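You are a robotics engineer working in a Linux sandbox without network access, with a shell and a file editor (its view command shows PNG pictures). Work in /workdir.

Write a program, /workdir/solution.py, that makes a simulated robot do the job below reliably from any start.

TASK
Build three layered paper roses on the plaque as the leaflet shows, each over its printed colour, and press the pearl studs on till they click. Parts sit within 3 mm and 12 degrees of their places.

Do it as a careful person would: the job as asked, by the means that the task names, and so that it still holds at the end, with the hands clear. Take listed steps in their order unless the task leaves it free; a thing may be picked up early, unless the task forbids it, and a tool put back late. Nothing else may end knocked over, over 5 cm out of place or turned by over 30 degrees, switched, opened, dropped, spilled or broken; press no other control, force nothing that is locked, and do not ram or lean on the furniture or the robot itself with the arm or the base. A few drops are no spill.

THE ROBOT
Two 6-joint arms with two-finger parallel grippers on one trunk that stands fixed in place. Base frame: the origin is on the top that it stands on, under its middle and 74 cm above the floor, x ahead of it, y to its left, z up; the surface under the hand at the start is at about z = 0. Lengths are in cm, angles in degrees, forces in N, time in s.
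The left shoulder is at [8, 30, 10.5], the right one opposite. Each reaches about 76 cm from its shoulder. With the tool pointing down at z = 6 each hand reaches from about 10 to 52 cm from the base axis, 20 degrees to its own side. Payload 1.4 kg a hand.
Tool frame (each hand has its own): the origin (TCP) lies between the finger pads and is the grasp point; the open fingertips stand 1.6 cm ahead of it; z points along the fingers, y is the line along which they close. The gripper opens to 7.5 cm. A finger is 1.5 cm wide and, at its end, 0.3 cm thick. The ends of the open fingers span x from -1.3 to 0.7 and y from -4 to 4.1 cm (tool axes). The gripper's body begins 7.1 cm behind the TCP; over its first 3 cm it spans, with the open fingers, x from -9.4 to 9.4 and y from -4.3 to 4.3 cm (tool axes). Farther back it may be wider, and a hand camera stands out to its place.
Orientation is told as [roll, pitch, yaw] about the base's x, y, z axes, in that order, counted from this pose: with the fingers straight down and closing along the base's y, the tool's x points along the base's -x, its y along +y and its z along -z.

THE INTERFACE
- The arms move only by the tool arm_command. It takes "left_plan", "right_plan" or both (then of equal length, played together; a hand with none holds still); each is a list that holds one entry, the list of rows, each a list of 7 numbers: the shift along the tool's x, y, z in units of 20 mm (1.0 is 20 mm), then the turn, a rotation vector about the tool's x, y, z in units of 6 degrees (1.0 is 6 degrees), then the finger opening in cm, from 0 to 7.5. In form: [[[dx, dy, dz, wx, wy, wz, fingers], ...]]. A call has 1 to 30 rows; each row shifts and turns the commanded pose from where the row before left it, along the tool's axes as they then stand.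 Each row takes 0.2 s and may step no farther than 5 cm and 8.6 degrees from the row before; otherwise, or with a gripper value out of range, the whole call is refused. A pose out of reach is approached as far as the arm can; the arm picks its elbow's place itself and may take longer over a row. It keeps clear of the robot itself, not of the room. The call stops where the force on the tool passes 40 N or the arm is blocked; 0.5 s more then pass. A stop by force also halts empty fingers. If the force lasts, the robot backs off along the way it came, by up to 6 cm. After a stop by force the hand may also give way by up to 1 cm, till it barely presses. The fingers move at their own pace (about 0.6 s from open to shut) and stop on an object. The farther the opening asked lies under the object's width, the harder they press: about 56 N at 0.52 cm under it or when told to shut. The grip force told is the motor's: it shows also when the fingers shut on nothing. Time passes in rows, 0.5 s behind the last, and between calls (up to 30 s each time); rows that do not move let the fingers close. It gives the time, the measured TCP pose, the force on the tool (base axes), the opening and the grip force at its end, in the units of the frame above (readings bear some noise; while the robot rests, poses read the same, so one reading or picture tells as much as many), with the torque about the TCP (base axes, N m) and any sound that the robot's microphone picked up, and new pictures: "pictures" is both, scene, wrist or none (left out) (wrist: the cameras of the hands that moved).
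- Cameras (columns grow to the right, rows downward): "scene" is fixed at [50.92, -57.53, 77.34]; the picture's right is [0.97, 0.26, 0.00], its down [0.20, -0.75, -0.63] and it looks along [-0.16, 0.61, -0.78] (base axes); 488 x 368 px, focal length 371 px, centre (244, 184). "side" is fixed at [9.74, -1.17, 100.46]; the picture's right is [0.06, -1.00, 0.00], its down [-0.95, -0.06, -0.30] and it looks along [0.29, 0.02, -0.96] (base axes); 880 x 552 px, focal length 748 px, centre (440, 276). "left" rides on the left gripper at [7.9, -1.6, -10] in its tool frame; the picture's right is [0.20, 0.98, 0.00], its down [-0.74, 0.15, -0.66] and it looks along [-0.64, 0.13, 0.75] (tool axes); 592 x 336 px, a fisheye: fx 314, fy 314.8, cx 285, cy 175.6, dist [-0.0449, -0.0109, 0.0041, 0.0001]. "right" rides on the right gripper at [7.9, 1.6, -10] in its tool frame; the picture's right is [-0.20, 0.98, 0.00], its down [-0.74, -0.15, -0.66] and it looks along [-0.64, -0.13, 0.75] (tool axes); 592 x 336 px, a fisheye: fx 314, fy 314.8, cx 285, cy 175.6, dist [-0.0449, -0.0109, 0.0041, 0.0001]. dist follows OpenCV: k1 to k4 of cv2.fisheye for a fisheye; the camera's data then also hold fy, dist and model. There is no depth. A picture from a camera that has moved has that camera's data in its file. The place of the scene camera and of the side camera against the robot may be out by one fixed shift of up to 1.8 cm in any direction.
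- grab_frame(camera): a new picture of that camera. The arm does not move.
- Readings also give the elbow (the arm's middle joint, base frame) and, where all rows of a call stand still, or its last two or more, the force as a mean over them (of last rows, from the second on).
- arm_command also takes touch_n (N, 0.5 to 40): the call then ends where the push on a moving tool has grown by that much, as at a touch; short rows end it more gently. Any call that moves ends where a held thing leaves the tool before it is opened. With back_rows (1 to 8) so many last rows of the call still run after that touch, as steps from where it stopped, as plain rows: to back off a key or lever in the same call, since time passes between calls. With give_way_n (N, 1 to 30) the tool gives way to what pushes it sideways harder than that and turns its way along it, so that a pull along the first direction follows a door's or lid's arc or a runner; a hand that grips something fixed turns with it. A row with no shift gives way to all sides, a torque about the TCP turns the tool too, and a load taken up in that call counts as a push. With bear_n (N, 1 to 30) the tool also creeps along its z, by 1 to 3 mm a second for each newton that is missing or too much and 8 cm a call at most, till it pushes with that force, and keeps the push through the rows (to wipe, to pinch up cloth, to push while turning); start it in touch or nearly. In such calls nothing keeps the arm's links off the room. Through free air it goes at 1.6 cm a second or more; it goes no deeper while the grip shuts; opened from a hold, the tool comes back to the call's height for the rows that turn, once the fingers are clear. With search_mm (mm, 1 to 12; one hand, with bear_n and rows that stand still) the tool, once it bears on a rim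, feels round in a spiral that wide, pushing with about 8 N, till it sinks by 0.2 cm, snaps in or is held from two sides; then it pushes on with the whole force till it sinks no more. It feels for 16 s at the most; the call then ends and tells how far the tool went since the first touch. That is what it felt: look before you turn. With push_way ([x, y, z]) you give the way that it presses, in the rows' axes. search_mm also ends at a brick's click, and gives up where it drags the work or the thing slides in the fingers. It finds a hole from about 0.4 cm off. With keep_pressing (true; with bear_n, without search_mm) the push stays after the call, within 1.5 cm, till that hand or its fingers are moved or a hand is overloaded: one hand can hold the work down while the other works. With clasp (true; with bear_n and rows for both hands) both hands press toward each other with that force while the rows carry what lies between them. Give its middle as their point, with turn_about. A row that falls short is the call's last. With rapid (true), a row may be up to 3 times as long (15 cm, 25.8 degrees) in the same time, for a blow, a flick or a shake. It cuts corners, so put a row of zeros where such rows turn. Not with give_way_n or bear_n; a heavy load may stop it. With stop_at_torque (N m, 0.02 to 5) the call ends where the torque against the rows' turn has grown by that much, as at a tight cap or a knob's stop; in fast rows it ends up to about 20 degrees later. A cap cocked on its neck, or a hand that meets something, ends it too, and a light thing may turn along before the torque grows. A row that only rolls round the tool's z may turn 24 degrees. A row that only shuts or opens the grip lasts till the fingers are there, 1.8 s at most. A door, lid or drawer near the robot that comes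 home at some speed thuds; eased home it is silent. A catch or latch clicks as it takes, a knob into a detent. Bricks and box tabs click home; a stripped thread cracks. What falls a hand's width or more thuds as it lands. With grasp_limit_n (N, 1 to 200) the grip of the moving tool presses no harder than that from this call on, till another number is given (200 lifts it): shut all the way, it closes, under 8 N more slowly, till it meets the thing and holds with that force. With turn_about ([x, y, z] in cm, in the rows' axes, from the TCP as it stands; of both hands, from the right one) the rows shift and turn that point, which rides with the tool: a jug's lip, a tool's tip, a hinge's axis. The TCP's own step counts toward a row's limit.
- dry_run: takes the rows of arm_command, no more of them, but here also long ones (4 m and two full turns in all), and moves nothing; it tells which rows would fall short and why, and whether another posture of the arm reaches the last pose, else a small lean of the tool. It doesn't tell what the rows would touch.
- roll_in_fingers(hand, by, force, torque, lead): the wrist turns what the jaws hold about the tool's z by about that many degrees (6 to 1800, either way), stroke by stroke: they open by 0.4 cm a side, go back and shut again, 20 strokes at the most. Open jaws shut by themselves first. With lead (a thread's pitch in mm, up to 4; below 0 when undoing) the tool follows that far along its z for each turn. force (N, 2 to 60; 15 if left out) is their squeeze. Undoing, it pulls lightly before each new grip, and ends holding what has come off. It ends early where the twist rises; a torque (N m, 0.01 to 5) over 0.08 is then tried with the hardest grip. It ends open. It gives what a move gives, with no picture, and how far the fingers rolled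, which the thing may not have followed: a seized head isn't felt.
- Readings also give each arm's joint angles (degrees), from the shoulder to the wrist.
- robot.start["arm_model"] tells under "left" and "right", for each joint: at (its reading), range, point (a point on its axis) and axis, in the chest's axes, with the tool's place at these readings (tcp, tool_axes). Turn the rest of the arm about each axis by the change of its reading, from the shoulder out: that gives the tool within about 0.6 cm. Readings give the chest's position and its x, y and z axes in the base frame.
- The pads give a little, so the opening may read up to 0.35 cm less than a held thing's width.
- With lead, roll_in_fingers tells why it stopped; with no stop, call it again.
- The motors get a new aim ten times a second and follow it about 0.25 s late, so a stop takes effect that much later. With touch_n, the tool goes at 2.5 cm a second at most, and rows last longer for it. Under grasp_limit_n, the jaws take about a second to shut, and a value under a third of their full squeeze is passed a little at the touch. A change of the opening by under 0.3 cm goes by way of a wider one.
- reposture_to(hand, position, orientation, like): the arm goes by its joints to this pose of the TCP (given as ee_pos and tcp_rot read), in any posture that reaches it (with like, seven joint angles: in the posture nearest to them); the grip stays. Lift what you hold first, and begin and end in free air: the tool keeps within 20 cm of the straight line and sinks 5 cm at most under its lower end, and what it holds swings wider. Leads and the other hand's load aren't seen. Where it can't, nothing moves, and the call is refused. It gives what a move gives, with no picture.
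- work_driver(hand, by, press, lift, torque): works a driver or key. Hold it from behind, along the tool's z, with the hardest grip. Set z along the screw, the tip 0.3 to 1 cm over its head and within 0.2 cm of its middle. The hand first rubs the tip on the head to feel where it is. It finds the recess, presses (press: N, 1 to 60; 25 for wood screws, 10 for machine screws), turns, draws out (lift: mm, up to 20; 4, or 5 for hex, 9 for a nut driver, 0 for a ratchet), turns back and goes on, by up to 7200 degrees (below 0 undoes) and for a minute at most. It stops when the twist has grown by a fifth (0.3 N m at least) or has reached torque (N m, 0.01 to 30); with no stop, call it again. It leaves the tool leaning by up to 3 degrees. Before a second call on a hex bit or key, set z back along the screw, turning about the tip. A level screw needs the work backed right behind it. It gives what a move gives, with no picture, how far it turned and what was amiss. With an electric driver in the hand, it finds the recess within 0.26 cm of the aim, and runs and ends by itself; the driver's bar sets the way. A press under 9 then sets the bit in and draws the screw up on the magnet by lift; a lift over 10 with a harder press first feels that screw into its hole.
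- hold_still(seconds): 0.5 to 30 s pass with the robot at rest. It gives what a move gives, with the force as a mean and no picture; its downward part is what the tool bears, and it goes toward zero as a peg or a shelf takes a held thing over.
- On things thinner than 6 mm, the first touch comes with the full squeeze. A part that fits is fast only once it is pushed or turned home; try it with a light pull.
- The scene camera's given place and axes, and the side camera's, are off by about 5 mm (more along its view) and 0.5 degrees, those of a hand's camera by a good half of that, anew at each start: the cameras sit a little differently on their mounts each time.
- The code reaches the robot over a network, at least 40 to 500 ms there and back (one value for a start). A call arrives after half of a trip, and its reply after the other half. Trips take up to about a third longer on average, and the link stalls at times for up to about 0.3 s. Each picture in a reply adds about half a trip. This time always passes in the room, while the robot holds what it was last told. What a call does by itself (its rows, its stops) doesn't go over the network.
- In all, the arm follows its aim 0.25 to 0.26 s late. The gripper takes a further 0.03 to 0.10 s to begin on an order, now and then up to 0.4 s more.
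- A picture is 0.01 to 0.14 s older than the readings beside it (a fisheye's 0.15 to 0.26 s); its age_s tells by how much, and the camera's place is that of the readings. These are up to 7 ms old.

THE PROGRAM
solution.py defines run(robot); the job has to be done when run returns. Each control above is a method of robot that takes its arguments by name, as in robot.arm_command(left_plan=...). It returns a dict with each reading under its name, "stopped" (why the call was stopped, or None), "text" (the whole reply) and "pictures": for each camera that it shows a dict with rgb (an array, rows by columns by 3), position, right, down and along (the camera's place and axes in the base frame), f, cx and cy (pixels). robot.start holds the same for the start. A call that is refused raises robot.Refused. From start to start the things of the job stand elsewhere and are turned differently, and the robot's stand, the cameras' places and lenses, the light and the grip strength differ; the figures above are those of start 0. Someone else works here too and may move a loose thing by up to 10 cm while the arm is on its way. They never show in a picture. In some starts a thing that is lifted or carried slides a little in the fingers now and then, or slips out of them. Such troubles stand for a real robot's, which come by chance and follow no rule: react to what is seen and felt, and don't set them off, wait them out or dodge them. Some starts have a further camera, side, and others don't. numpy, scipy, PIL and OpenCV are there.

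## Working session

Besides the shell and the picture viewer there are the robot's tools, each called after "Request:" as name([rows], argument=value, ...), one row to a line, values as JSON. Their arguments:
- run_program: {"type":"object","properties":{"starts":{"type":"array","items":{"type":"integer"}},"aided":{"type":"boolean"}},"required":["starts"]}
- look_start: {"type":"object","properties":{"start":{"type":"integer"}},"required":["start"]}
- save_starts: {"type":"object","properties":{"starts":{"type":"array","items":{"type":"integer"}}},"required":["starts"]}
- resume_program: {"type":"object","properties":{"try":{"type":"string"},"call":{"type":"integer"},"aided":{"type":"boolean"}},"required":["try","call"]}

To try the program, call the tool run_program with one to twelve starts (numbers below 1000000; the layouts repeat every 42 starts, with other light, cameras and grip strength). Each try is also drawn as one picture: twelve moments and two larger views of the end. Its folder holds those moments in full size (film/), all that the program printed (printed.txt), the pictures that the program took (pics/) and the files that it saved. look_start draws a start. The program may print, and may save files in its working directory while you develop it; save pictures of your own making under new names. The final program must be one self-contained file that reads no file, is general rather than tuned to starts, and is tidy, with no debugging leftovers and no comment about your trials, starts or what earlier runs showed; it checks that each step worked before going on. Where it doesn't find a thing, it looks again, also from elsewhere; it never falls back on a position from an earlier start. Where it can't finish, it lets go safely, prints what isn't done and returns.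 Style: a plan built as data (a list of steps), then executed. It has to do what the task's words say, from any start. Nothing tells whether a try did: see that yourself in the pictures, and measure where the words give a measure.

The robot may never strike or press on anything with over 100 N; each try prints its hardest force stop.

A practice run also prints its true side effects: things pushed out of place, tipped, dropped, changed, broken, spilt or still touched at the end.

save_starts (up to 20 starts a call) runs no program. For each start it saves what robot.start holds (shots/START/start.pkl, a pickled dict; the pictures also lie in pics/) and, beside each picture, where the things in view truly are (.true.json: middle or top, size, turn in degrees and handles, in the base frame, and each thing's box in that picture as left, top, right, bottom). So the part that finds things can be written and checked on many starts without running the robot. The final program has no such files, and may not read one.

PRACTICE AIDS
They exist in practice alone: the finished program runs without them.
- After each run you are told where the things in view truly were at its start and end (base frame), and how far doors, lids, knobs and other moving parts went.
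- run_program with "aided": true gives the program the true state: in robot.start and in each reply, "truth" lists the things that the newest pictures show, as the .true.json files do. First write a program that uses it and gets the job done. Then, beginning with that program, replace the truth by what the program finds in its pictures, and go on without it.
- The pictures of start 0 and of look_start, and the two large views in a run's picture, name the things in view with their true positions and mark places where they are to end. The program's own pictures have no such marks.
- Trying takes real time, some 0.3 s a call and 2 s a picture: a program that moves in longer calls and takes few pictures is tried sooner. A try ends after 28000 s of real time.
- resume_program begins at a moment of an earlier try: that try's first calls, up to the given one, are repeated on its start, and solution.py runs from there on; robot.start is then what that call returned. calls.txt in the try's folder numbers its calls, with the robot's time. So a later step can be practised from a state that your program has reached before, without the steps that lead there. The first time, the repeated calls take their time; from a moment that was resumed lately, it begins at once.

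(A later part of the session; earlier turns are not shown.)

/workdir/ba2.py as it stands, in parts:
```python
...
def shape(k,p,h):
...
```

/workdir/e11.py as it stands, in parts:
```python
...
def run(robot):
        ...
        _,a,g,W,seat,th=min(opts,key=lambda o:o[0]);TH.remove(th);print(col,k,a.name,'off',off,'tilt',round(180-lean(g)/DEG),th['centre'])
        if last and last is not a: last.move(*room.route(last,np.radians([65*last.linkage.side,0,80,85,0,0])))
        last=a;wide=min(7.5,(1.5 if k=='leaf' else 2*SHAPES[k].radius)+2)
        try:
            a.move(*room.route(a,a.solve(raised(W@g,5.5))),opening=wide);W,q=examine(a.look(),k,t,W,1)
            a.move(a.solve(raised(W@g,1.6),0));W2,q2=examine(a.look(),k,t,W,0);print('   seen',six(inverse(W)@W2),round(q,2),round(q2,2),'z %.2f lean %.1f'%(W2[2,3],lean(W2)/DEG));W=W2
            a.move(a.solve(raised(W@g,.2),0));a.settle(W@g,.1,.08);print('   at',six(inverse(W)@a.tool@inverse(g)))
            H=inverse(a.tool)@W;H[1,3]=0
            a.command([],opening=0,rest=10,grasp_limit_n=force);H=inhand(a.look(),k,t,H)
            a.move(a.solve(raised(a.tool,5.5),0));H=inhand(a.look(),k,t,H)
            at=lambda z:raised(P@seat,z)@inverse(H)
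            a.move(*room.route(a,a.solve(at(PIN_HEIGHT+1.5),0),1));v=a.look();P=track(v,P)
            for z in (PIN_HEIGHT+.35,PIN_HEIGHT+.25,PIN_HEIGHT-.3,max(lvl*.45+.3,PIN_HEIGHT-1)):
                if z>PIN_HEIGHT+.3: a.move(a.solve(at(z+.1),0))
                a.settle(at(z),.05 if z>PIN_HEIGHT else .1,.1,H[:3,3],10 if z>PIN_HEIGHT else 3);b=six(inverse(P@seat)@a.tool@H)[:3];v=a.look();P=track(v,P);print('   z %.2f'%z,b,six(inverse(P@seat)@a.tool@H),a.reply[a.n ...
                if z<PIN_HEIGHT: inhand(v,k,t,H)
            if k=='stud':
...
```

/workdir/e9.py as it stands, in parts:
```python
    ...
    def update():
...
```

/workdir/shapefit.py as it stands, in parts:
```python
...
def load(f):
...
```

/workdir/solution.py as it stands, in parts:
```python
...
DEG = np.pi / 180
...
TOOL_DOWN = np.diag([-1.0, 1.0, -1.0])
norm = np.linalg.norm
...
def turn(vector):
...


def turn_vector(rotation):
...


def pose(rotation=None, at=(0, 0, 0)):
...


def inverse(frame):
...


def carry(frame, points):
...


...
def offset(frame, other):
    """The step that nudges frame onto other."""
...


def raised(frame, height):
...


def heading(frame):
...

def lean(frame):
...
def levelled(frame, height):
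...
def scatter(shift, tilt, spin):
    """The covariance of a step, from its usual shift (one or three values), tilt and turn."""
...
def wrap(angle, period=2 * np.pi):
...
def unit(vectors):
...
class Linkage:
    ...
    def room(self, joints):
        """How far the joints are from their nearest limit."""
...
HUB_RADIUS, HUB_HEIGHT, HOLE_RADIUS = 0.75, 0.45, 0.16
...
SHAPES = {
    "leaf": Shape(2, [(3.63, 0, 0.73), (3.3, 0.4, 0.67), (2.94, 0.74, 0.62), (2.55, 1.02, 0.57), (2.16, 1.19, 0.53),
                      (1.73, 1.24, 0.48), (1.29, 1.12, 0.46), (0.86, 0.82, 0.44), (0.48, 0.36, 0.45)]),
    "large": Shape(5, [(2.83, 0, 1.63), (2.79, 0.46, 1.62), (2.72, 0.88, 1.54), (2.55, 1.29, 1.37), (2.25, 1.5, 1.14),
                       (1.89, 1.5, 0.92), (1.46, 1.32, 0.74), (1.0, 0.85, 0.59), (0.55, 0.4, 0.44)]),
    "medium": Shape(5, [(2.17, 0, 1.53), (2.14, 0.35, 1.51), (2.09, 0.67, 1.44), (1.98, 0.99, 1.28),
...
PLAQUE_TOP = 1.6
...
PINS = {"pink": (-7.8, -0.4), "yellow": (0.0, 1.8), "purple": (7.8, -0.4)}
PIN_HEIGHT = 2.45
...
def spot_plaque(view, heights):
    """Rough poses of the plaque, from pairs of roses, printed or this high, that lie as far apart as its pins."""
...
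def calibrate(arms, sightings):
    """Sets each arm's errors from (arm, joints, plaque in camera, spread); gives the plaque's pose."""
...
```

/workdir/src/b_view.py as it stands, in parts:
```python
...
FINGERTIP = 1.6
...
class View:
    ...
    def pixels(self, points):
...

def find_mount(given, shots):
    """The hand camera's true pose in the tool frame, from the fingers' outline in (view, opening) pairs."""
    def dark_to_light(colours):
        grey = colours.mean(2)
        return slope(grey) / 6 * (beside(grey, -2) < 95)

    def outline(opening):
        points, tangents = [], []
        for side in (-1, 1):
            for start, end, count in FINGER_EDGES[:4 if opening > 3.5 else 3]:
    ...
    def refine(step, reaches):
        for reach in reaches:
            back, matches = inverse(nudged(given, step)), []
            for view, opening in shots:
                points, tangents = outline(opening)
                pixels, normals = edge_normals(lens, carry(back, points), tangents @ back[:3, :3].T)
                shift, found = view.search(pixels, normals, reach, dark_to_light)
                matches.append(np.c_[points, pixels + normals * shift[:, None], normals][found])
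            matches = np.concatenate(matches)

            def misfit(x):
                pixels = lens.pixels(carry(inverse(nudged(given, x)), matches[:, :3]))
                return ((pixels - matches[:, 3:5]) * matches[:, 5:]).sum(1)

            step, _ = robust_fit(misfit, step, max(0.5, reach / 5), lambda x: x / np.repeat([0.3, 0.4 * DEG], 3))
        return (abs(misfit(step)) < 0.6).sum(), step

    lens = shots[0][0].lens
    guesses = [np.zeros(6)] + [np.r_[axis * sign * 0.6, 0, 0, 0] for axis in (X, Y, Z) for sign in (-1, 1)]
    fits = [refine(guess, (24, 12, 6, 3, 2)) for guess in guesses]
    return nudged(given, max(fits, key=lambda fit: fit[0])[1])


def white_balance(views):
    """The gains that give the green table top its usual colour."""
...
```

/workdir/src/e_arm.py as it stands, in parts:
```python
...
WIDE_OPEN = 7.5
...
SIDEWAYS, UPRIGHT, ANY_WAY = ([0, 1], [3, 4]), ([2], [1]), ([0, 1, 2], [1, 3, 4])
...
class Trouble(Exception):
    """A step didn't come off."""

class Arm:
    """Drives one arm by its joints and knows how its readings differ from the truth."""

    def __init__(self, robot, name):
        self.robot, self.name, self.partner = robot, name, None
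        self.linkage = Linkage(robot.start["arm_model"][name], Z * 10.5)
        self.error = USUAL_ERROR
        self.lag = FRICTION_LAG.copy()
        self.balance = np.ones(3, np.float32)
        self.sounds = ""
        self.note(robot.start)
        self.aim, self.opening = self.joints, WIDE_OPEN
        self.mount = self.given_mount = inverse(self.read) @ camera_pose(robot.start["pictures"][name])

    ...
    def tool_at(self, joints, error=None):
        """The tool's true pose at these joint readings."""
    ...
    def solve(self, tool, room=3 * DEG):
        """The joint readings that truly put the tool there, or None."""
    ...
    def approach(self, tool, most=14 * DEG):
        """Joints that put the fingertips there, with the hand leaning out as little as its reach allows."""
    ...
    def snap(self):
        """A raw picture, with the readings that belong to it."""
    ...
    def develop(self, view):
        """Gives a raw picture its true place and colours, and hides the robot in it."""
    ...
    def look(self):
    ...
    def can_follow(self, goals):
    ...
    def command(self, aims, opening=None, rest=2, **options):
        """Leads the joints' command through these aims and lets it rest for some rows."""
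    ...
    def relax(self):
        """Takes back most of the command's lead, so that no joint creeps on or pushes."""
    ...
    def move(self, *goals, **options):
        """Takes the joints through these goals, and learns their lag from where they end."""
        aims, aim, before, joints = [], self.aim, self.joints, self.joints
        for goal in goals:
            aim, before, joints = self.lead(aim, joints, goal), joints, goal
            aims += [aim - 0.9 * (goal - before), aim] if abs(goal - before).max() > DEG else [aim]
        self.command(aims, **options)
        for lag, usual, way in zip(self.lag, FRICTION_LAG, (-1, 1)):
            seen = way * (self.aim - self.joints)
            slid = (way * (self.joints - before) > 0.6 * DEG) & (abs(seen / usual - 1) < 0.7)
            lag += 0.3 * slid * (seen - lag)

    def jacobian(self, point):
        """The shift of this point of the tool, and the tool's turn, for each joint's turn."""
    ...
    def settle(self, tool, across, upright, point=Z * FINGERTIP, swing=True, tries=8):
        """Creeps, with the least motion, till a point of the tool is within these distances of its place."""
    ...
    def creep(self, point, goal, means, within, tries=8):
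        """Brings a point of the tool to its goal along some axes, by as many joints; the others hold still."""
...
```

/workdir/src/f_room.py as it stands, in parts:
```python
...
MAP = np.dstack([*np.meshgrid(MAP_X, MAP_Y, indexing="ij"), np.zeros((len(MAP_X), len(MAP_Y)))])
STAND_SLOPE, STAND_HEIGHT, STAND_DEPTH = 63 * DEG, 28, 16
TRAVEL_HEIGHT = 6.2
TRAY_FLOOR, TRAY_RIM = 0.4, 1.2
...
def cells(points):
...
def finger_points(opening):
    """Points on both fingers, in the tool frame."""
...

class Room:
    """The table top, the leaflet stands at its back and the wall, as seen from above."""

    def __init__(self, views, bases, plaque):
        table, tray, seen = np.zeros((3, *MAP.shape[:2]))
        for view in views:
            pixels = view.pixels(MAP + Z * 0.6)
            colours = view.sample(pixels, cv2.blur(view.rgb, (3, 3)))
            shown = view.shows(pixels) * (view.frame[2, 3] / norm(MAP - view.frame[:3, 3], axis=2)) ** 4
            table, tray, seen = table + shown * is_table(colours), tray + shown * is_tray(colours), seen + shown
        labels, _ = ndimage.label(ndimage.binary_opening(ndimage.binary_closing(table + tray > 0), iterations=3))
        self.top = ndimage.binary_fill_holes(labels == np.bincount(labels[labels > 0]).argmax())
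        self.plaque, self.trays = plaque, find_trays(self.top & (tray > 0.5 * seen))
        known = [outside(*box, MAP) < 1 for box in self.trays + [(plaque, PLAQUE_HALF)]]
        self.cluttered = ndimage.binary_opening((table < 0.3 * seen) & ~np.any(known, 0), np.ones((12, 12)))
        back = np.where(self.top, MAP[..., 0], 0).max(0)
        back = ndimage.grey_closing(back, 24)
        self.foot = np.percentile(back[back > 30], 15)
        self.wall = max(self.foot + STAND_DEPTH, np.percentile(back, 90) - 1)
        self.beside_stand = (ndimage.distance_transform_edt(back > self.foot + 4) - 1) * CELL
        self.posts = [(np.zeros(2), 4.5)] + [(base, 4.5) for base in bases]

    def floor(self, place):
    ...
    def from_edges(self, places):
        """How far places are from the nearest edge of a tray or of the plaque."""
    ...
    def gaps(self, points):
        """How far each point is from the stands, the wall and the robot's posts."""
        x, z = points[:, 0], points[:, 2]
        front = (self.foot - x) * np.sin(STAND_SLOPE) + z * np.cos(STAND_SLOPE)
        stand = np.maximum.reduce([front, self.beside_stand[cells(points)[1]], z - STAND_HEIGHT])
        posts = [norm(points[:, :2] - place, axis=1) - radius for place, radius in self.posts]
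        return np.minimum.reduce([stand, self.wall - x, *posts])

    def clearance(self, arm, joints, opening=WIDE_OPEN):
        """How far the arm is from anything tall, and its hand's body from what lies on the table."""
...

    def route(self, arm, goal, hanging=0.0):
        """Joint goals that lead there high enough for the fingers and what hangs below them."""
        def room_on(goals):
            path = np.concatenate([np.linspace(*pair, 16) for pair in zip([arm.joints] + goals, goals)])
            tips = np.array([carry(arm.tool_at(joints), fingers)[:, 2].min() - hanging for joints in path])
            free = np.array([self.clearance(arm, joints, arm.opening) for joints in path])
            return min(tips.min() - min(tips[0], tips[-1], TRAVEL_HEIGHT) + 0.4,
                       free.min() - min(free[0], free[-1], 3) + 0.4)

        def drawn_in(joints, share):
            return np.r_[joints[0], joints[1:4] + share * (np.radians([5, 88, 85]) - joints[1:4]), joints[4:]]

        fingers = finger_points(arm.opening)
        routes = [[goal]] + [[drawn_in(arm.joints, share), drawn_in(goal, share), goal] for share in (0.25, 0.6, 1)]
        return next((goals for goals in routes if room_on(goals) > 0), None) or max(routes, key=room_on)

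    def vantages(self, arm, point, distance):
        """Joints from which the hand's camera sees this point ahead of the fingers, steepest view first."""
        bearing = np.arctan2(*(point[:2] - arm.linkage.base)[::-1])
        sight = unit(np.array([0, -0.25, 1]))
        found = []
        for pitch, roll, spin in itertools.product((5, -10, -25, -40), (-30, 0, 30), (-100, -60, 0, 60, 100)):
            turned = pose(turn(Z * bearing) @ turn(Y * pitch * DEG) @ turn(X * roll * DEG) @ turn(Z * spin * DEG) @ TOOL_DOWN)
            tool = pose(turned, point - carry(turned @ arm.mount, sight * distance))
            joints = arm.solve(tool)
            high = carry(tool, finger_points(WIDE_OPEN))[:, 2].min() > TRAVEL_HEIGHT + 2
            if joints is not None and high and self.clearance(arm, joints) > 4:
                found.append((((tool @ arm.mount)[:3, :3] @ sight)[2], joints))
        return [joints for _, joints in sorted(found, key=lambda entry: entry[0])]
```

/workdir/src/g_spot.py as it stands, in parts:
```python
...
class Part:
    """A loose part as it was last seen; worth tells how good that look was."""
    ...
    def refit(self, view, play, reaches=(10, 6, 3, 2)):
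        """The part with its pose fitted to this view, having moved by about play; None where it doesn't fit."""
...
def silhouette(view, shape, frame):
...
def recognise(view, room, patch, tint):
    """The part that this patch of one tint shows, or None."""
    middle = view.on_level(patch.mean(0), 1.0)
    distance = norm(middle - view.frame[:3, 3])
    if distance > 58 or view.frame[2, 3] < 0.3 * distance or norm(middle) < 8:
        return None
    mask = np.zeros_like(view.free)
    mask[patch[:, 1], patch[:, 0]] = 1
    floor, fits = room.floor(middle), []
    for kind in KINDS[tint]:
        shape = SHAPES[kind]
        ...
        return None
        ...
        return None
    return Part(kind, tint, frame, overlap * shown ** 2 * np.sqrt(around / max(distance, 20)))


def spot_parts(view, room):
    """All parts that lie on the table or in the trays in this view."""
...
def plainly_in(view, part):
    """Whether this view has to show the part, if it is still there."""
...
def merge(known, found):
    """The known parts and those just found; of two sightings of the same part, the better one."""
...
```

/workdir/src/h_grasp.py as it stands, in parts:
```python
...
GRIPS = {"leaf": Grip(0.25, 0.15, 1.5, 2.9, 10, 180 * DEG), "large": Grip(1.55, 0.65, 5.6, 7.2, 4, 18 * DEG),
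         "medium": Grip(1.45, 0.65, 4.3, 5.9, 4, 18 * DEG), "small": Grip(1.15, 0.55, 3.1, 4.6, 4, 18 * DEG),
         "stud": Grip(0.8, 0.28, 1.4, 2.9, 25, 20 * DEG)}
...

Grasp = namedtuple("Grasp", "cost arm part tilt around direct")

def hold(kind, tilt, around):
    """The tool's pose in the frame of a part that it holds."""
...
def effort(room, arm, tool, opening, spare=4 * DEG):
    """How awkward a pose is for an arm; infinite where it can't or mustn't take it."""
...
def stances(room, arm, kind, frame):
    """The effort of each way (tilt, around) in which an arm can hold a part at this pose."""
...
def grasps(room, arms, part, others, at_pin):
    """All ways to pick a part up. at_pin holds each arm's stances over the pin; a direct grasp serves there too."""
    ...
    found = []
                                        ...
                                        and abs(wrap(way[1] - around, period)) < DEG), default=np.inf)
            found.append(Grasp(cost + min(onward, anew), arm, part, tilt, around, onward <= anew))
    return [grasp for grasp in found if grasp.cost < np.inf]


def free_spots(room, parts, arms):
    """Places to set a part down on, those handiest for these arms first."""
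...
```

View /workdir/tmp/m.png

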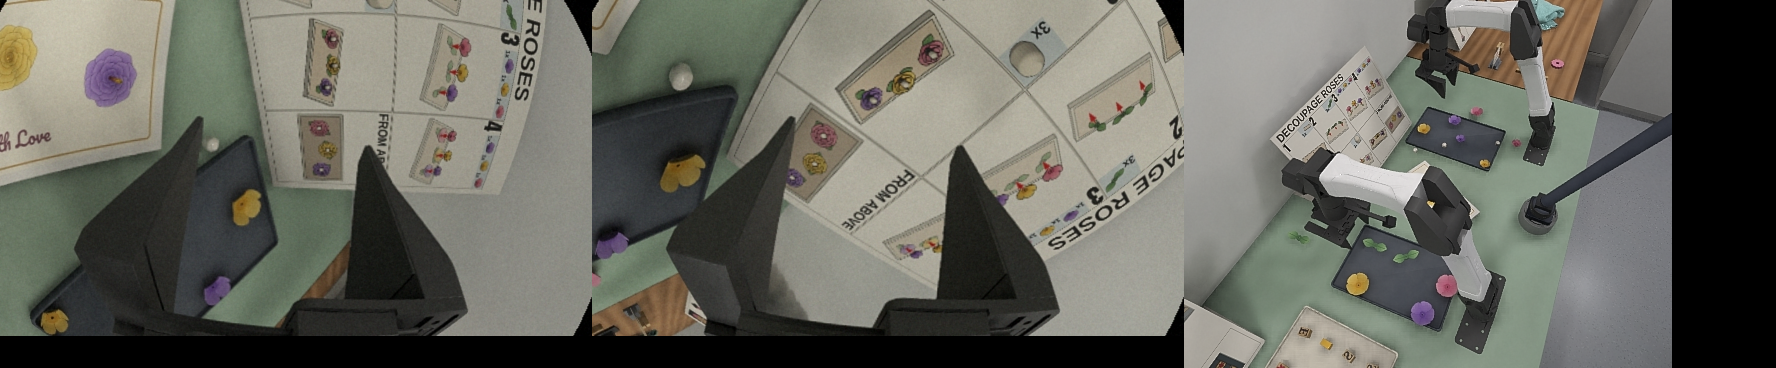

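```bash
cd /workdir && python - <<'E'
s=open('src/f_room.py').read()
s=s.replace("        self.posts = [(np.zeros(2), 4.5)] + [(base, 4.5) for base in bases]\n","        self.bases = bases\n")
s=s.replace('''        posts = [norm(points[:, :2] - place, axis=1) - radius for place, radius in self.posts]
        return np.minimum.reduce([stand, self.wall - x, *posts])''','''        mast = norm(points[:, :2], axis=1) - np.interp(z, (4, 10), (4.7, 2.4))
        posts = [norm(points[:, :2] - base, axis=1) - 3.8 for base in self.bases]
        return np.minimum.reduce([stand, self.wall - x, mast, *posts])''')
s=s.replace('''    def route(self, arm, goal, hanging=0.0):
        """Joint goals that lead there high enough for the fingers and what hangs below them."""''','''    def routes(self, arm, goal):
        """Lists of joint goals that lead there: first those high enough for the fingers and their load."""''')
s=s.replace("[:, 2].min() - hanging for joints in path])","[:, 2].min() for joints in path])")
s=s.replace("        return next((goals for goals in routes if room_on(goals) > 0), None) or max(routes, key=room_on)","        return sorted(routes, key=lambda goals: max(0, -room_on(goals)))")
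s=s.replace("TRAVEL_HEIGHT = 6.2","TRAVEL_HEIGHT = 6.8").replace("> TRAVEL_HEIGHT + 2","> TRAVEL_HEIGHT + 1.4")
open('src/f_room.py','w').write(s)
s=open('src/e_arm.py').read()
s=s.replace('        self.sounds = ""\n','        self.sounds, self.load, self.held = "", None, None\n')
open('src/e_arm.py','w').write(s)
s=open('src/g_spot.py').read()
s=s.replace('''    return Part(kind, tint, frame, overlap * shown ** 2 * np.sqrt(around / max(distance, 20)))
''','''    part = Part(kind, tint, frame, overlap * shown ** 2 * np.sqrt(around / max(distance, 20)))
    return measure(view, room, part) if distance < 28 else part


def measure(view, room, part):
    """The part's exact pose from a close view. It lies flat on its floor unless it clearly leans."""
    floor, on_edge = room.floor(part.place), room.from_edges(part.place) < part.shape.radius + 0.8
    height = 0.08 + 0.01 * max(0, norm(part.place[:2] - view.arm.linkage.base) - 42)
    tilt = {"stud": 0.01, "leaf": 0.08 if on_edge else 0.015}.get(part.kind, 0.15 if on_edge else 0.04)
    part.frame = levelled(part.frame, floor)
    fitted = part.refit(view, scatter([0.5, 0.5, height], tilt, 0.3 if part.shape.lobes else 0.001), (8, 6, 4, 3, 2))
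    if fitted and lean(fitted.frame) > 3.5 * DEG:
        part.frame = pose(fitted.frame, [*fitted.place[:2], floor + HUB_RADIUS * lean(fitted.frame)])
        return part.refit(view, scatter([0.5, 0.5, height], tilt, 0.1))
    return fitted
''')
open('src/g_spot.py','w').write(s)
E
cat > src/i_build.py <<'E'


# ---------------------------------------------------------------- keeping track of things

# From the leaflet: how each layer is turned on the plaque, in degrees.
LEAF_TURNS = {"pink": 55, "yellow": 10, "purple": -55}
PETAL_TURNS = {"large": 36, "medium": 0, "small": 36, "stud": 0}

ROUGH_PLAQUE = (scatter(2, 0.07, 0.1), (12, 8, 4, 2))
KNOWN_PLAQUE = (scatter([0.5, 0.5, 0.2], 0.006, 0.02), (16, 8, 4, 2))


def seat(kind, colour):
    """A part's final pose on the plaque."""
    degrees = LEAF_TURNS[colour] if kind == "leaf" else PETAL_TURNS[kind]
    return pose(turn(Z * degrees * DEG), [*PINS[colour], HUB_HEIGHT * list(SHAPES).index(kind)])


def on_tip(kind, colour):
    """That pose, lifted to the tip of the pin."""
    return pose(seat(kind, colour), [*PINS[colour], PIN_HEIGHT])


def tint_of(kind, colour):
    return {"leaf": "green", "stud": "pearl"}.get(kind, colour)


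def overhead(tool):
    """The tool's pose straight above, at the height for travelling."""
    return raised(tool, max(2, TRAVEL_HEIGHT + 0.2 - carry(tool, Z * FINGERTIP)[2]))


class Scout:
    """Moves the arms about and knows where the plaque and the loose parts are."""

    def __init__(self, robot):
        self.arms = left, right = Arm(robot, "left"), Arm(robot, "right")
        left.partner, right.partner = right, left
        self.room, self.parts = None, []
        self.built = {colour: [] for colour in PINS}

    def rest_pose(self, arm):
        return np.radians([65 * arm.linkage.side, 0, 80, 85, 0, 0])

    def park(self, arm):
        if abs(arm.joints - self.rest_pose(arm)).max() > 8 * DEG:
            self.travel(arm, self.rest_pose(arm))

    def travel(self, arm, joints, **options):
        route = None if joints is None else next(filter(arm.can_follow, self.room.routes(arm, joints)), None)
        if route is None:
            raise Trouble(f"the {arm.name} arm has no way there")
        arm.move(*route, **options)

    def go(self, arm, joints, **options):
        self.park(arm.partner)
        self.travel(arm, joints, **options)

    def see_plaque(self, view, guesses=()):
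        """The plaque's pose in the camera frame and its spread, wherever it is in the view; or None."""
        heights = {colour: 0.6 * len(kinds) for colour, kinds in self.built.items()}
        return find_plaque(view, [*guesses, *spot_plaque(view, heights)], self.bare(), *ROUGH_PLAQUE)

    def bare(self):
        return [colour for colour, kinds in self.built.items() if len(kinds) < 2]

    def sweep(self, arm, way):
        """Raw pictures all around an arm, with its fingers at several openings."""
        side, views = arm.linkage.side, []
        for swing, opening in zip(np.linspace(110, -68, 8), (7.5, 7.5, 5, 2.5, 0, 0, 0, 0)):
            arm.move(np.radians([swing * side, 5, 70, 85, -35 * side * way, 90 * side * way]), opening=opening)
            views.append(arm.snap())
        arm.move(self.rest_pose(arm))
        return views

    def survey(self):
        """Looks over the whole table, and calibrates both arms and their cameras on the plaque."""
        def sight(fresh, guesses=()):
            views.extend(fresh)
            fits = [(view, self.see_plaque(view, guesses)) for view in fresh]
            sightings.extend((view.arm, view.joints, *fit) for view, fit in fits if fit)

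        def map_room():
            plaque = calibrate(self.arms, sightings)
            for view in views:
                view.frame = view.arm.tool_at(view.joints) @ view.arm.mount
            self.room = Room(views, [arm.linkage.base for arm in self.arms], plaque)

        views, sightings = [], []
        for arm in self.arms:
            arm.move(np.radians([0, 5, 70, 85, 0, 0]), self.rest_pose(arm))
        for arm in self.arms:
            raw = self.sweep(arm, 1)
            arm.mount, arm.balance = find_mount(arm.mount, raw), white_balance(raw)
            sight([arm.develop(view) for view in raw])
        for arm in self.arms:
            if not sightings:
                sight([arm.develop(view) for view in self.sweep(arm, -1)])
        if not sightings:
            raise Trouble("the plaque isn't to be seen")
        map_room()
        for arm in self.arms:
            for joints in most_unlike(self.room.vantages(arm, self.room.plaque[:3, 3], (24, 32, 42))[:12], 3):
                self.go(arm, joints)
                sight([arm.look()], [self.room.plaque])
        map_room()
        for view in views:
            self.parts = merge(self.parts, spot_parts(view, self.room))

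    def notice(self, view):
        """Brings the list of loose parts up to date with this view; gives the parts in it."""
        found = spot_parts(view, self.room)
        self.parts = merge([part for part in self.parts if not plainly_in(view, part)], found)
        return found

    def look_at(self, place, arms, choice=0):
        """A view of this place from well above, by the nearest arm that can; or None."""
        for arm in sorted(arms, key=lambda arm: norm(place[:2] - arm.linkage.base)):
            vantages = most_unlike(self.room.vantages(arm, place, (32, 26, 42))[:12], choice + 1)
            if vantages:
                self.go(arm, vantages[-1], opening=0, **({} if arm.load else {"grasp_limit_n": 200}))
                return arm.look()
        return None

    def lying(self, kind, tint):
        return sorted((part for part in self.parts if (part.kind, part.tint) == (kind, tint)), key=lambda part: -part.worth)

    def search(self, kind, tint, near):
        """Looks for a part: at others of its tint that were poorly seen, then all over, from near outward."""
        doubtful = [part.place for part in self.parts if part.tint == tint and part.worth < 0.1]
        grid = [place for place in MAP[40::40, 20::40].reshape(-1, 3) if self.room.top[cells(place)]]
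        stops = [(near, 0), (near, 1)] + [(place, 0) for place in doubtful]
        stops += [(place, choice) for choice in (0, 1) for place in sorted(grid, key=lambda place: norm(place - near))]
        for place, choice in stops:
            view = self.look_at(place, self.arms, choice)
            if view and self.notice(view) and self.lying(kind, tint):
                return
        raise Hopeless("it isn't to be found")

    def refind_plaque(self, arm):
        for choice in range(3):
            view = self.look_at(self.room.plaque[:3, 3], [arm], choice)
            fit = view and self.see_plaque(view, [self.room.plaque])
            if fit:
                self.room.plaque = levelled(view.frame @ fit[0], PLAQUE_TOP)
                return
        raise Trouble("the plaque isn't to be seen")

    def track_plaque(self, view):
        """The plaque's pose as it is against the hand in this view."""
        fit = find_plaque(view, [self.room.plaque], self.bare(), *KNOWN_PLAQUE)
        if not fit or np.trace(fit[1][:2, :2]) > 0.15 ** 2:
            raise PlaqueMoved("the plaque isn't where it was")
        self.room.plaque = levelled(view.frame @ fit[0], PLAQUE_TOP)
        return view.frame @ fit[0]


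# ---------------------------------------------------------------- building

class Builder(Scout):
    """Picks parts up and puts them on the pins."""

    def choose(self, kind, colour, habit):
        """The best grasp of a part for this pin. habit favours grasps near the arm's present posture."""
        def ways(part, pin):
            return grasps(self.room, self.arms, part, [other for other in self.parts if other is not part], at_pins[pin])

        tint = tint_of(kind, colour)
        pins = [colour] + [pin for pin in PINS if pin != colour != tint and kind not in self.built[pin]]
        parts = self.lying(kind, tint)[:len(pins)]
        at_pins = {pin: {arm: stances(self.room, arm, kind, self.room.plaque @ on_tip(kind, pin)) for arm in self.arms}
                   for pin in pins}
        table = {(part, pin): ways(part, pin) for part in parts for pin in pins}
        table.update({(part, colour): [grasp._replace(cost=grasp.cost + habit * norm(grasp.joints - grasp.arm.joints))
                                       for grasp in table[part, colour]] for part in parts})
        least = {pair: min((grasp.cost for grasp in found), default=50) for pair, found in table.items()}
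        part = min(itertools.permutations(parts), key=lambda order: sum(least[pair] for pair in zip(order, pins)))[0]
        for grasp in sorted(table[part, colour], key=lambda grasp: grasp.cost)[:25]:
            above = grasp.arm.approach(overhead(part.frame @ grasp.hold))
            if above is not None and grasp.arm.can_follow([drawn_in(above, 1), above, grasp.joints]):
                return grasp
        raise Hopeless("no hand can take it")

    def fetch(self, kind, colour):
        """Goes to a part for this pin and takes it, wherever it lies by now; gives the grasp."""
        tint, in_view = tint_of(kind, colour), []
        for attempt in range(8):
            if not self.lying(kind, tint):
                self.search(kind, tint, self.last_seen)
            grasp = self.choose(kind, colour, 0.1 + attempt ** 2)
            arm, tool = grasp.arm, grasp.part.frame @ grasp.hold
            away = offset(arm.tool, overhead(tool))
            if grasp.part in in_view and norm(away[:3]) < 2.5 and norm(away[3:]) < 40 * DEG:
                self.pick_up(arm, grasp.part, grasp.hold)
                return grasp
            self.go(arm, arm.approach(overhead(tool)), opening=GRIPS[kind].opening, grasp_limit_n=200)
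            self.parts.remove(grasp.part)
            self.last_seen, in_view = grasp.part.place, self.notice(arm.look())
        raise Trouble("it doesn't stay in sight")

    def pick_up(self, arm, part, holding):
        grip, lying = GRIPS[part.kind], part
        for _ in range(3):
            arm.move(arm.approach(raised(part.frame @ holding, 1.4)), opening=grip.opening)
            part = part.refit(arm.look(), scatter([0.15, 0.15, 0.04], 0.01, 0.02))
            if part is None:
                raise Trouble("it isn't under the hand")
            if norm(offset(arm.tool, raised(part.frame @ holding, 1.4))[:2]) < 0.7:
                break
        arm.settle(raised(part.frame @ holding, 0.25), 0.25, 0.2, swing=False, tries=2)
        arm.settle(part.frame @ holding, 0.12, 0.08, swing=False, tries=5)
        held = inverse(arm.tool) @ part.frame
        held[1, 3] = 0
        for _ in range(3):
            arm.command([], opening=0, rest=8, grasp_limit_n=grip.force)
            if arm.width < grip.width + 0.15:
                break
        if abs(arm.width - grip.width) > 0.45:
            raise Trouble("the fingers missed it")
        self.parts.remove(lying)
        arm.load, arm.held = part, held
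        self.watch_load(arm, [0.15, 0.06, 0.04], 3 * DEG, 0)
        arm.move(arm.approach(raised(arm.tool, 1.5)), arm.approach(overhead(arm.tool)))
        self.watch_load(arm)

    def watch_load(self, arm, shift=(0.1, 0.04, 0.3), tilt=6 * DEG, least=0.8):
        """Looks how the part sits in the fingers; a change under least pixels is noise. Gives the view without it."""
        part = arm.load
        self.last_seen = (arm.tool @ arm.held)[:3, 3] * [1, 1, 0]
        if arm.width < 0.3:
            arm.load = None
            raise Trouble("it slipped out of the fingers")
        view = arm.look()
        part.frame = arm.tool @ arm.held
        tilt = tilt if part.shape.lobes else 0.005
        axes = block_diag(*[arm.held[:3, :3]] * 2)
        fitted = part.refit(view, axes.T @ scatter(shift, tilt, tilt) @ axes)
        if fitted:
            before, after = (view.pixels(carry(state.frame, part.shape.corners)) for state in (part, fitted))
            if norm(after - before, axis=1).mean() > least:
                arm.load, arm.held = fitted, inverse(arm.tool) @ fitted.frame
        view.free &= 1 - cv2.dilate(silhouette(view, part.shape, arm.load.frame), np.ones((9, 9)))
        return view

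    def let_go(self, arm):
        arm.relax()
        opening = max(arm.width, GRIPS[arm.load.kind].width) + 0.6
        for _ in range(3):
            arm.command([], opening=opening, rest=4)
            if arm.width > opening - 0.2:
                break
        arm.load = None
        arm.creep(Z * FINGERTIP, carry(arm.tool, Z * FINGERTIP) + Z * 1.2, ANY_WAY, 0.5, 2)
        arm.move(arm.approach(raised(overhead(arm.tool), 0.5)))

    def set_down(self, arm, colour):
        """Lays the held part on free ground from where it can be taken to its pin."""
        part, pin = arm.load, carry(self.room.plaque, [*PINS[colour], 0])
        taker = min(self.arms, key=lambda other: abs(norm(pin[:2] - other.linkage.base) - 28))
        for spot in free_spots(self.room, self.parts, [arm, taker]):
            frames = [pose(turn(Z * angle * DEG), spot) for angle in range(0, 360, 15)]
            costs = [effort(self.room, arm, frame @ inverse(arm.held), arm.width) for frame in frames]
            if min(costs) < 3:
                break
        else:
            raise Trouble("there is no room to set it down")
        frame = frames[np.argmin(costs)]
        self.go(arm, arm.approach(overhead(frame @ inverse(arm.held))))
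        self.watch_load(arm)
        arm.move(arm.approach(raised(frame, 0.8) @ inverse(arm.held)))
        arm.settle(raised(frame, 0.05) @ inverse(arm.held), 1, 0.1, arm.held[:3, 3], tries=4)
        self.let_go(arm)
        self.parts.append(Part(part.kind, part.tint, frame, 0.15))

    def sight_pin(self, arm, colour):
        """Where the pin's tip is from the held part's hole."""
        plaque = self.track_plaque(self.watch_load(arm))
        return carry(plaque, [*PINS[colour], PIN_HEIGHT]) - (arm.tool @ arm.held)[:3, 3]

    def shift_load(self, arm, shift, means, within, tries=8):
        hole = arm.held[:3, 3]
        return arm.creep(hole, carry(arm.tool, hole) + shift, means, within, tries)

    def bring_over_pin(self, arm, colour):
        """Takes the held part, turned as the leaflet shows, to just over the tip of its pin."""
        def over(height):
            tip = self.room.plaque @ on_tip(arm.load.kind, colour)
            tools = [tip @ pose(turn(Z * angle)) @ inverse(arm.held) for angle in np.arange(0, 6.28, arm.load.shape.period)]
            costs = [effort(self.room, arm, tool, arm.width, 2 * DEG) + habit * norm(offset(arm.tool, tool)[3:]) for tool in tools]
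            if min(costs) == np.inf:
                raise Trouble("the hand can't bring it to the pin as it holds it")
            return raised(tools[np.argmin(costs)], height)

        for attempt in range(3):
            habit = 0
            aside = overhead(over(0) @ pose(at=-2.5 * X))
            self.go(arm, arm.approach(aside))
            try:
                self.sight_pin(arm, colour)
                break
            except PlaqueMoved:
                self.refind_plaque(arm)
        habit = 5
        arm.move(arm.approach(over(0.9)))
        arm.settle(over(0.5), 0.15, 0.12, arm.held[:3, 3], tries=4)
        arm.relax()

    def thread(self, arm, colour):
        """Slips the held part over the tip of its pin; gives how deep it is on."""
        for _ in range(3):
            for _ in range(6):
                tip, way = self.sight_pin(arm, colour), arm.jacobian(arm.held[:3, 3])[:3, 1]
                miss = tip - way * tip[2] / way[2]
                if tip[2] > -0.25 and norm(miss) > 0.15:
                    self.shift_load(arm, tip + Z * 0.5, UPRIGHT, 0.15, 3)
                    continue
                self.shift_load(arm, miss, SIDEWAYS, 0.035)
                if norm(miss) < 0.1:
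                    break
            self.shift_load(arm, tip - Z * 0.2, UPRIGHT, 0.12, 2)
            self.shift_load(arm, self.sight_pin(arm, colour) - Z * 0.65, ANY_WAY, 0.12, 3)
            tip = self.sight_pin(arm, colour)
            if "snap" in arm.sounds or (tip[2] > 0.4 and norm(tip[:2]) < 0.25 and lean(arm.tool @ arm.held) < 12 * DEG):
                return tip[2]
            self.shift_load(arm, Z * 1.0, UPRIGHT, 0.3, 3)
            self.bring_over_pin(arm, colour)
        raise Trouble("it doesn't go over the pin")

    def press(self, arm):
        """Leans on the held stud, a little harder each time, till it clicks."""
        for _ in range(12):
            if "snap" in arm.sounds:
                return
            arm.command([arm.aim + np.radians([0, 0.4, 0, 0, 0, 0])])
        raise Trouble("the stud didn't click")

    def back_off(self, colour):
        """After a mishap: lifts both hands clear and lays down what they hold."""
        for arm in self.arms:
            if carry(arm.tool, Z * FINGERTIP)[2] < TRAVEL_HEIGHT - 0.5:
                if not arm.load:
                    arm.command([], opening=arm.width + 1, rest=4)
                arm.move(arm.approach(raised(arm.tool, 1.5), 45 * DEG), arm.approach(overhead(arm.tool), 45 * DEG))
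            if arm.load:
                self.set_down(arm, colour)

    def mount(self, kind, colour):
        """Puts one part on its pin."""
        if len(self.built[colour]) != list(SHAPES).index(kind):
            raise Hopeless("the part below it is missing")
        self.last_seen = self.room.plaque[:3, 3]
        for _ in range(7):
            try:
                self.back_off(colour)
                grasp = self.fetch(kind, colour)
                if not grasp.direct:
                    continue
                arm = grasp.arm
                arm.sounds = ""
                self.bring_over_pin(arm, colour)
                self.thread(arm, colour)
                if kind == "stud":
                    self.press(arm)
                self.let_go(arm)
                self.confirm(arm, kind, colour)
                self.built[colour].append(kind)
                return
            except Trouble as trouble:
                print(f"{colour} {kind}: {trouble}; trying again")
        self.back_off(colour)
        raise Hopeless("it didn't get on its pin")

    def confirm(self, arm, kind, colour):
        self.track_plaque(arm.look())

    def finish(self):
        for arm in self.arms:
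            self.park(arm)


PLAN = [(Builder.survey, ()),
        *[(Builder.mount, (kind, colour)) for kind in ("leaf", "large", "medium", "small", "stud") for colour in PINS],
        (Builder.finish, ())]


def run(robot):
    builder = Builder(robot)
    for action, details in PLAN:
        try:
            action(builder, *details)
        except (Trouble, Hopeless, robot.Refused) as reason:
            print(f"Not done: {action.__name__} {' '.join(details)}: {reason}")
            if builder.room is None:
                return
E
python - <<'E'
s=open('/workdir/src/e_arm.py').read()
s=s.replace('''class Arm:''','''class PlaqueMoved(Trouble):
    """The plaque isn't where it was last seen."""


class Hopeless(Exception):
    """Trying a step again is of no use."""


class Arm:''')
s=s.replace('''        aims, aim, before, joints = [], self.aim''','''        if any(goal is None for goal in goals):
            raise Trouble(f"the {self.name} arm doesn't reach there")
        aims, aim, before, joints = [], self.aim''').replace("self.mount = self.given_mount = ","self.mount = ")
open('/workdir/src/e_arm.py','w').write(s)
s=open('/workdir/src/b_view.py').read()
s=s.replace("def find_mount(given, shots):","def find_mount(given, views):").replace("in (view, opening) pairs.","at several openings.").replace("for view, opening in shots:\n                points, tangents = outline(opening)","for view in views:\n                points, tangents = outline(view.width)").replace("lens = shots[0][0].lens","lens = views[0].lens")
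open('/workdir/src/b_view.py','w').write(s)
s=open('/workdir/src/f_room.py').read()
d='''        def drawn_in(joints, share):
            return np.r_[joints[0], joints[1:4] + share * (np.radians([5, 88, 85]) - joints[1:4]), joints[4:]]

'''
s=s.replace(d,'').replace('''class Room:''','''def drawn_in(joints, share):
    """These joints with the arm drawn some way toward a high, compact posture."""
    return np.r_[joints[0], joints[1:4] + share * (np.radians([5, 88, 85]) - joints[1:4]), joints[4:]]


def most_unlike(postures, count):
    """The first of these postures and those that differ most from it and each other."""
    chosen = postures[:1]
    while len(chosen) < min(count, len(postures)):
        chosen.append(max(postures, key=lambda joints: min(norm(joints - other) for other in chosen)))
    return chosen


class Room:''')
a=s.index("    def vantages(")
s=s[:a]+'''    def vantages(self, arm, point, distances):
        """Joints that show this point ahead of the fingers, from the first distance that has any; steepest first."""
        bearing = np.arctan2(*(point[:2] - arm.linkage.base)[::-1])
        sight, found = unit(np.array([0, -0.25, 1])), []
        for angles in itertools.product((5, -10, -25, -40), (-30, 0, 30), (-100, -60, 0, 60, 100)):
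            turned = turn(Z * bearing) @ Rotation.from_euler("YXZ", angles, degrees=True).as_matrix() @ TOOL_DOWN
            tool = pose(turned, point - turned @ carry(arm.mount, sight * distances[0]))
            joints = arm.solve(tool)
            high = carry(tool, finger_points(WIDE_OPEN))[:, 2].min() > TRAVEL_HEIGHT + 1.4
            if joints is not None and high and self.clearance(arm, joints) > 4:
                found.append((((tool @ arm.mount)[:3, :3] @ sight)[2], joints))
        if not found and distances[1:]:
            return self.vantages(arm, point, distances[1:])
        return [joints for _, joints in sorted(found, key=lambda entry: entry[0])]
'''
open('/workdir/src/f_room.py','w').write(s)
s=open('/workdir/src/h_grasp.py').read()
s=s.replace('"cost arm part tilt around direct"','"cost arm part hold joints direct"').replace("arm, part, tilt, around, onward <= anew))","arm, part, hold(part.kind, tilt, around), arm.solve(raised(tool, 0.8)), onward <= anew))")
open('/workdir/src/h_grasp.py','w').write(s)
E
cat > devlog.py <<'E'


import pickle as _pk, time as _tm, traceback as _tb
np.set_printoptions(precision=2,suppress=True,linewidth=200,floatmode='fixed',sign=' ')
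LOG=[];_F=open('trace.txt','w');_S=[]
def tr(*a): print('#%d'%len(LOG),*a,file=_F,flush=True)
def six(F): return np.r_[F[:3,3],turn_vector(F)/DEG]
class Tap:
    def __init__(s,robot):
        s._r=robot;s.start=robot.start;s.Refused=robot.Refused
    def __getattr__(s,n):
        f=getattr(s._r,n)
        def g(**k):
            r=f(**k);LOG.append(dict(call=n,kw=k,r=r))
            if n!='grab_frame':
                ex=[l[:200] for l in r['text'].split('\n') if not l.startswith(('left_','right_','chest','clock','pictures','every row')) and 'joints allow' not in l and l.strip()]
                if ex: tr('     ',n,ex)
            return r
        return g
def wrapm(C,name,after=None,before=None):
    f=getattr(C,name)
    def g(s,*a,**k):
        if before: before(s,*a)
        try: r=f(s,*a,**k)
        except (Trouble,Hopeless) as e:
            if not hasattr(e,'seen'): e.seen=1;tr('  !!',name,e)
            raise
        if after: after(s,r,*a)
        return r
    g.__name__=name;setattr(C,name,g)
def _snap(s,v): v.log=LOG[-1];v.n=len(LOG);v.log.update(arm=s.name,joints=s.joints,width=s.width)
wrapm(Arm,'snap',_snap)
wrapm(Arm,'develop',lambda s,v,_:v.log.update(frame=v.frame,mount=s.mount,balance=s.balance,error=s.error.copy()))
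_fp=fit_part;_Q=[0]
def fit_part(v,k,t,e,sp,re):
    r=_fp(v,k,t,e,sp,re);v.log.setdefault('fits',[]).append((k,t,r[0]));v.log.setdefault('fitargs',[]).append((k,t,e,sp,re,r[2]));_Q[0]=round(r[2],2);return r
_fq=find_plaque
def find_plaque(v,*a):
    r=_fq(v,*a);v.log['plaqueargs']=a
    if r: v.log['plaque']=r[0];v.log['psd']=np.sqrt(np.diag(r[1])[:3])
    return r
def _tl(): return [l for l in LOG if l['call']=='grab_frame'][-1]
def _true(kind,colour):
    T=_tl()['r'].get('truth',[]);P=[pose(turn(Z*x['yaw']*DEG),[*x['centre'][:2],PLAQUE_TOP]) for x in T if 'plaque' in x['name']]
    if not P: return None
    S=P[0]@seat(kind,colour);C=[(carry(inverse(S),x['centre'])-Z*x['size'][2]/2,x['tilt'],round(wrap(x['yaw']*DEG-heading(S),SHAPES[kind].period)/DEG)) for x in T if kind in x['name'] and (kind in('leaf','stud') or colour in x['name'])]
    return min(C,key=lambda c:norm(c[0]),default=None)
def _conf(s,r,arm,kind,colour):
    t=_true(kind,colour);tr('  => ',r,t);_tl()['confirm']=(kind,colour,t)
    _S.append('%s%s%s'%(kind[:2],colour[:2],'' if t is None else '%+d'%t[2]+('' if norm(t[0])<.3 and t[1]<8 else '(BAD)')))
if 'Builder' in globals():
    wrapm(Scout,'survey',lambda s,r:(tr('plaque',s.room.plaque[:2,3],round(heading(s.room.plaque)/DEG),'foot',s.room.foot,'trays',len(s.room.trays),' '.join('%s-%s(%.0f,%.0f)%.2f'%(p.kind[:2],p.tint[:2],*p.place[:2],p.worth) for p in s.parts)),LOG[-1].update(room=dict(s.room.__dict__))))
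    wrapm(Scout,'search',before=lambda s,*a:tr('  search',*a))
    wrapm(Scout,'refind_plaque',lambda s,r,a:tr('  refound',s.room.plaque[:2,3],round(heading(s.room.plaque)/DEG)))
    wrapm(Scout,'track_plaque');wrapm(Scout,'travel');wrapm(Arm,'move')
    wrapm(Builder,'mount',before=lambda s,*a:tr('MOUNT',*a))
    wrapm(Builder,'choose',lambda s,g,*a:g and tr('  choose %s cost %.1f tilt %.0f spin %.0f direct %d'%(g.arm.name,g.cost,np.arcsin(g.hold[2,0])/DEG,g.joints[5]/DEG,g.direct),g.part.place,'lean %.0f'%(lean(g.part.frame)/DEG)))
    wrapm(Builder,'pick_up')
    wrapm(Builder,'watch_load',lambda s,v,arm,*a:(v.log.update(held=(arm.load.kind,arm.load.tint,arm.held)),tr('    held',arm.held[:3,3],'lean %.0f'%(lean(arm.tool@arm.held)/DEG),'z %.2f'%(arm.tool@arm.held)[2,3],_Q[0],arm.width)))
    wrapm(Builder,'sight_pin',lambda s,r,arm,c:tr('      tip',r,'sd',_tl()['psd'],'true',(_true(arm.load.kind,c) or [0])[0]-Z*(PIN_HEIGHT-seat(arm.load.kind,c)[2,3]),arm.reply[arm.name+'_force']))
    wrapm(Builder,'set_down',lambda s,r,*a:tr('  set down',s.parts[-1].place))
    wrapm(Builder,'bring_over_pin',lambda s,r,arm,c:tr('  over',np.round(arm.joints/DEG).astype(int)))
    wrapm(Builder,'thread');wrapm(Builder,'press',lambda s,r,arm,*a:tr('  pressed',arm.reply[arm.name+'_force']));wrapm(Builder,'confirm',_conf)
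    PLAN=[(getattr(Builder,f.__name__),d) for f,d in PLAN]
_run=run
def run(robot):
    t=_tm.process_time()
    try: _run(Tap(robot))
    finally: _pk.dump((LOG,robot.start),open('log.pkl','wb'));print(' '.join(_S),'cpu %.0f pics %d'%(_tm.process_time()-t,sum('frame' in l for l in LOG)))
E
cat src/*.py devlog.py > solution.py; python -m pyflakes solution.py 2>&1 | head; python -c "import solution"; rm -f trace.txt; df -h . | tail -1; du -sh runs
```

```text
python3.13: No module named pyflakes
/dev/vda        252G  2.6G   79G   4% /
584M	runs
```

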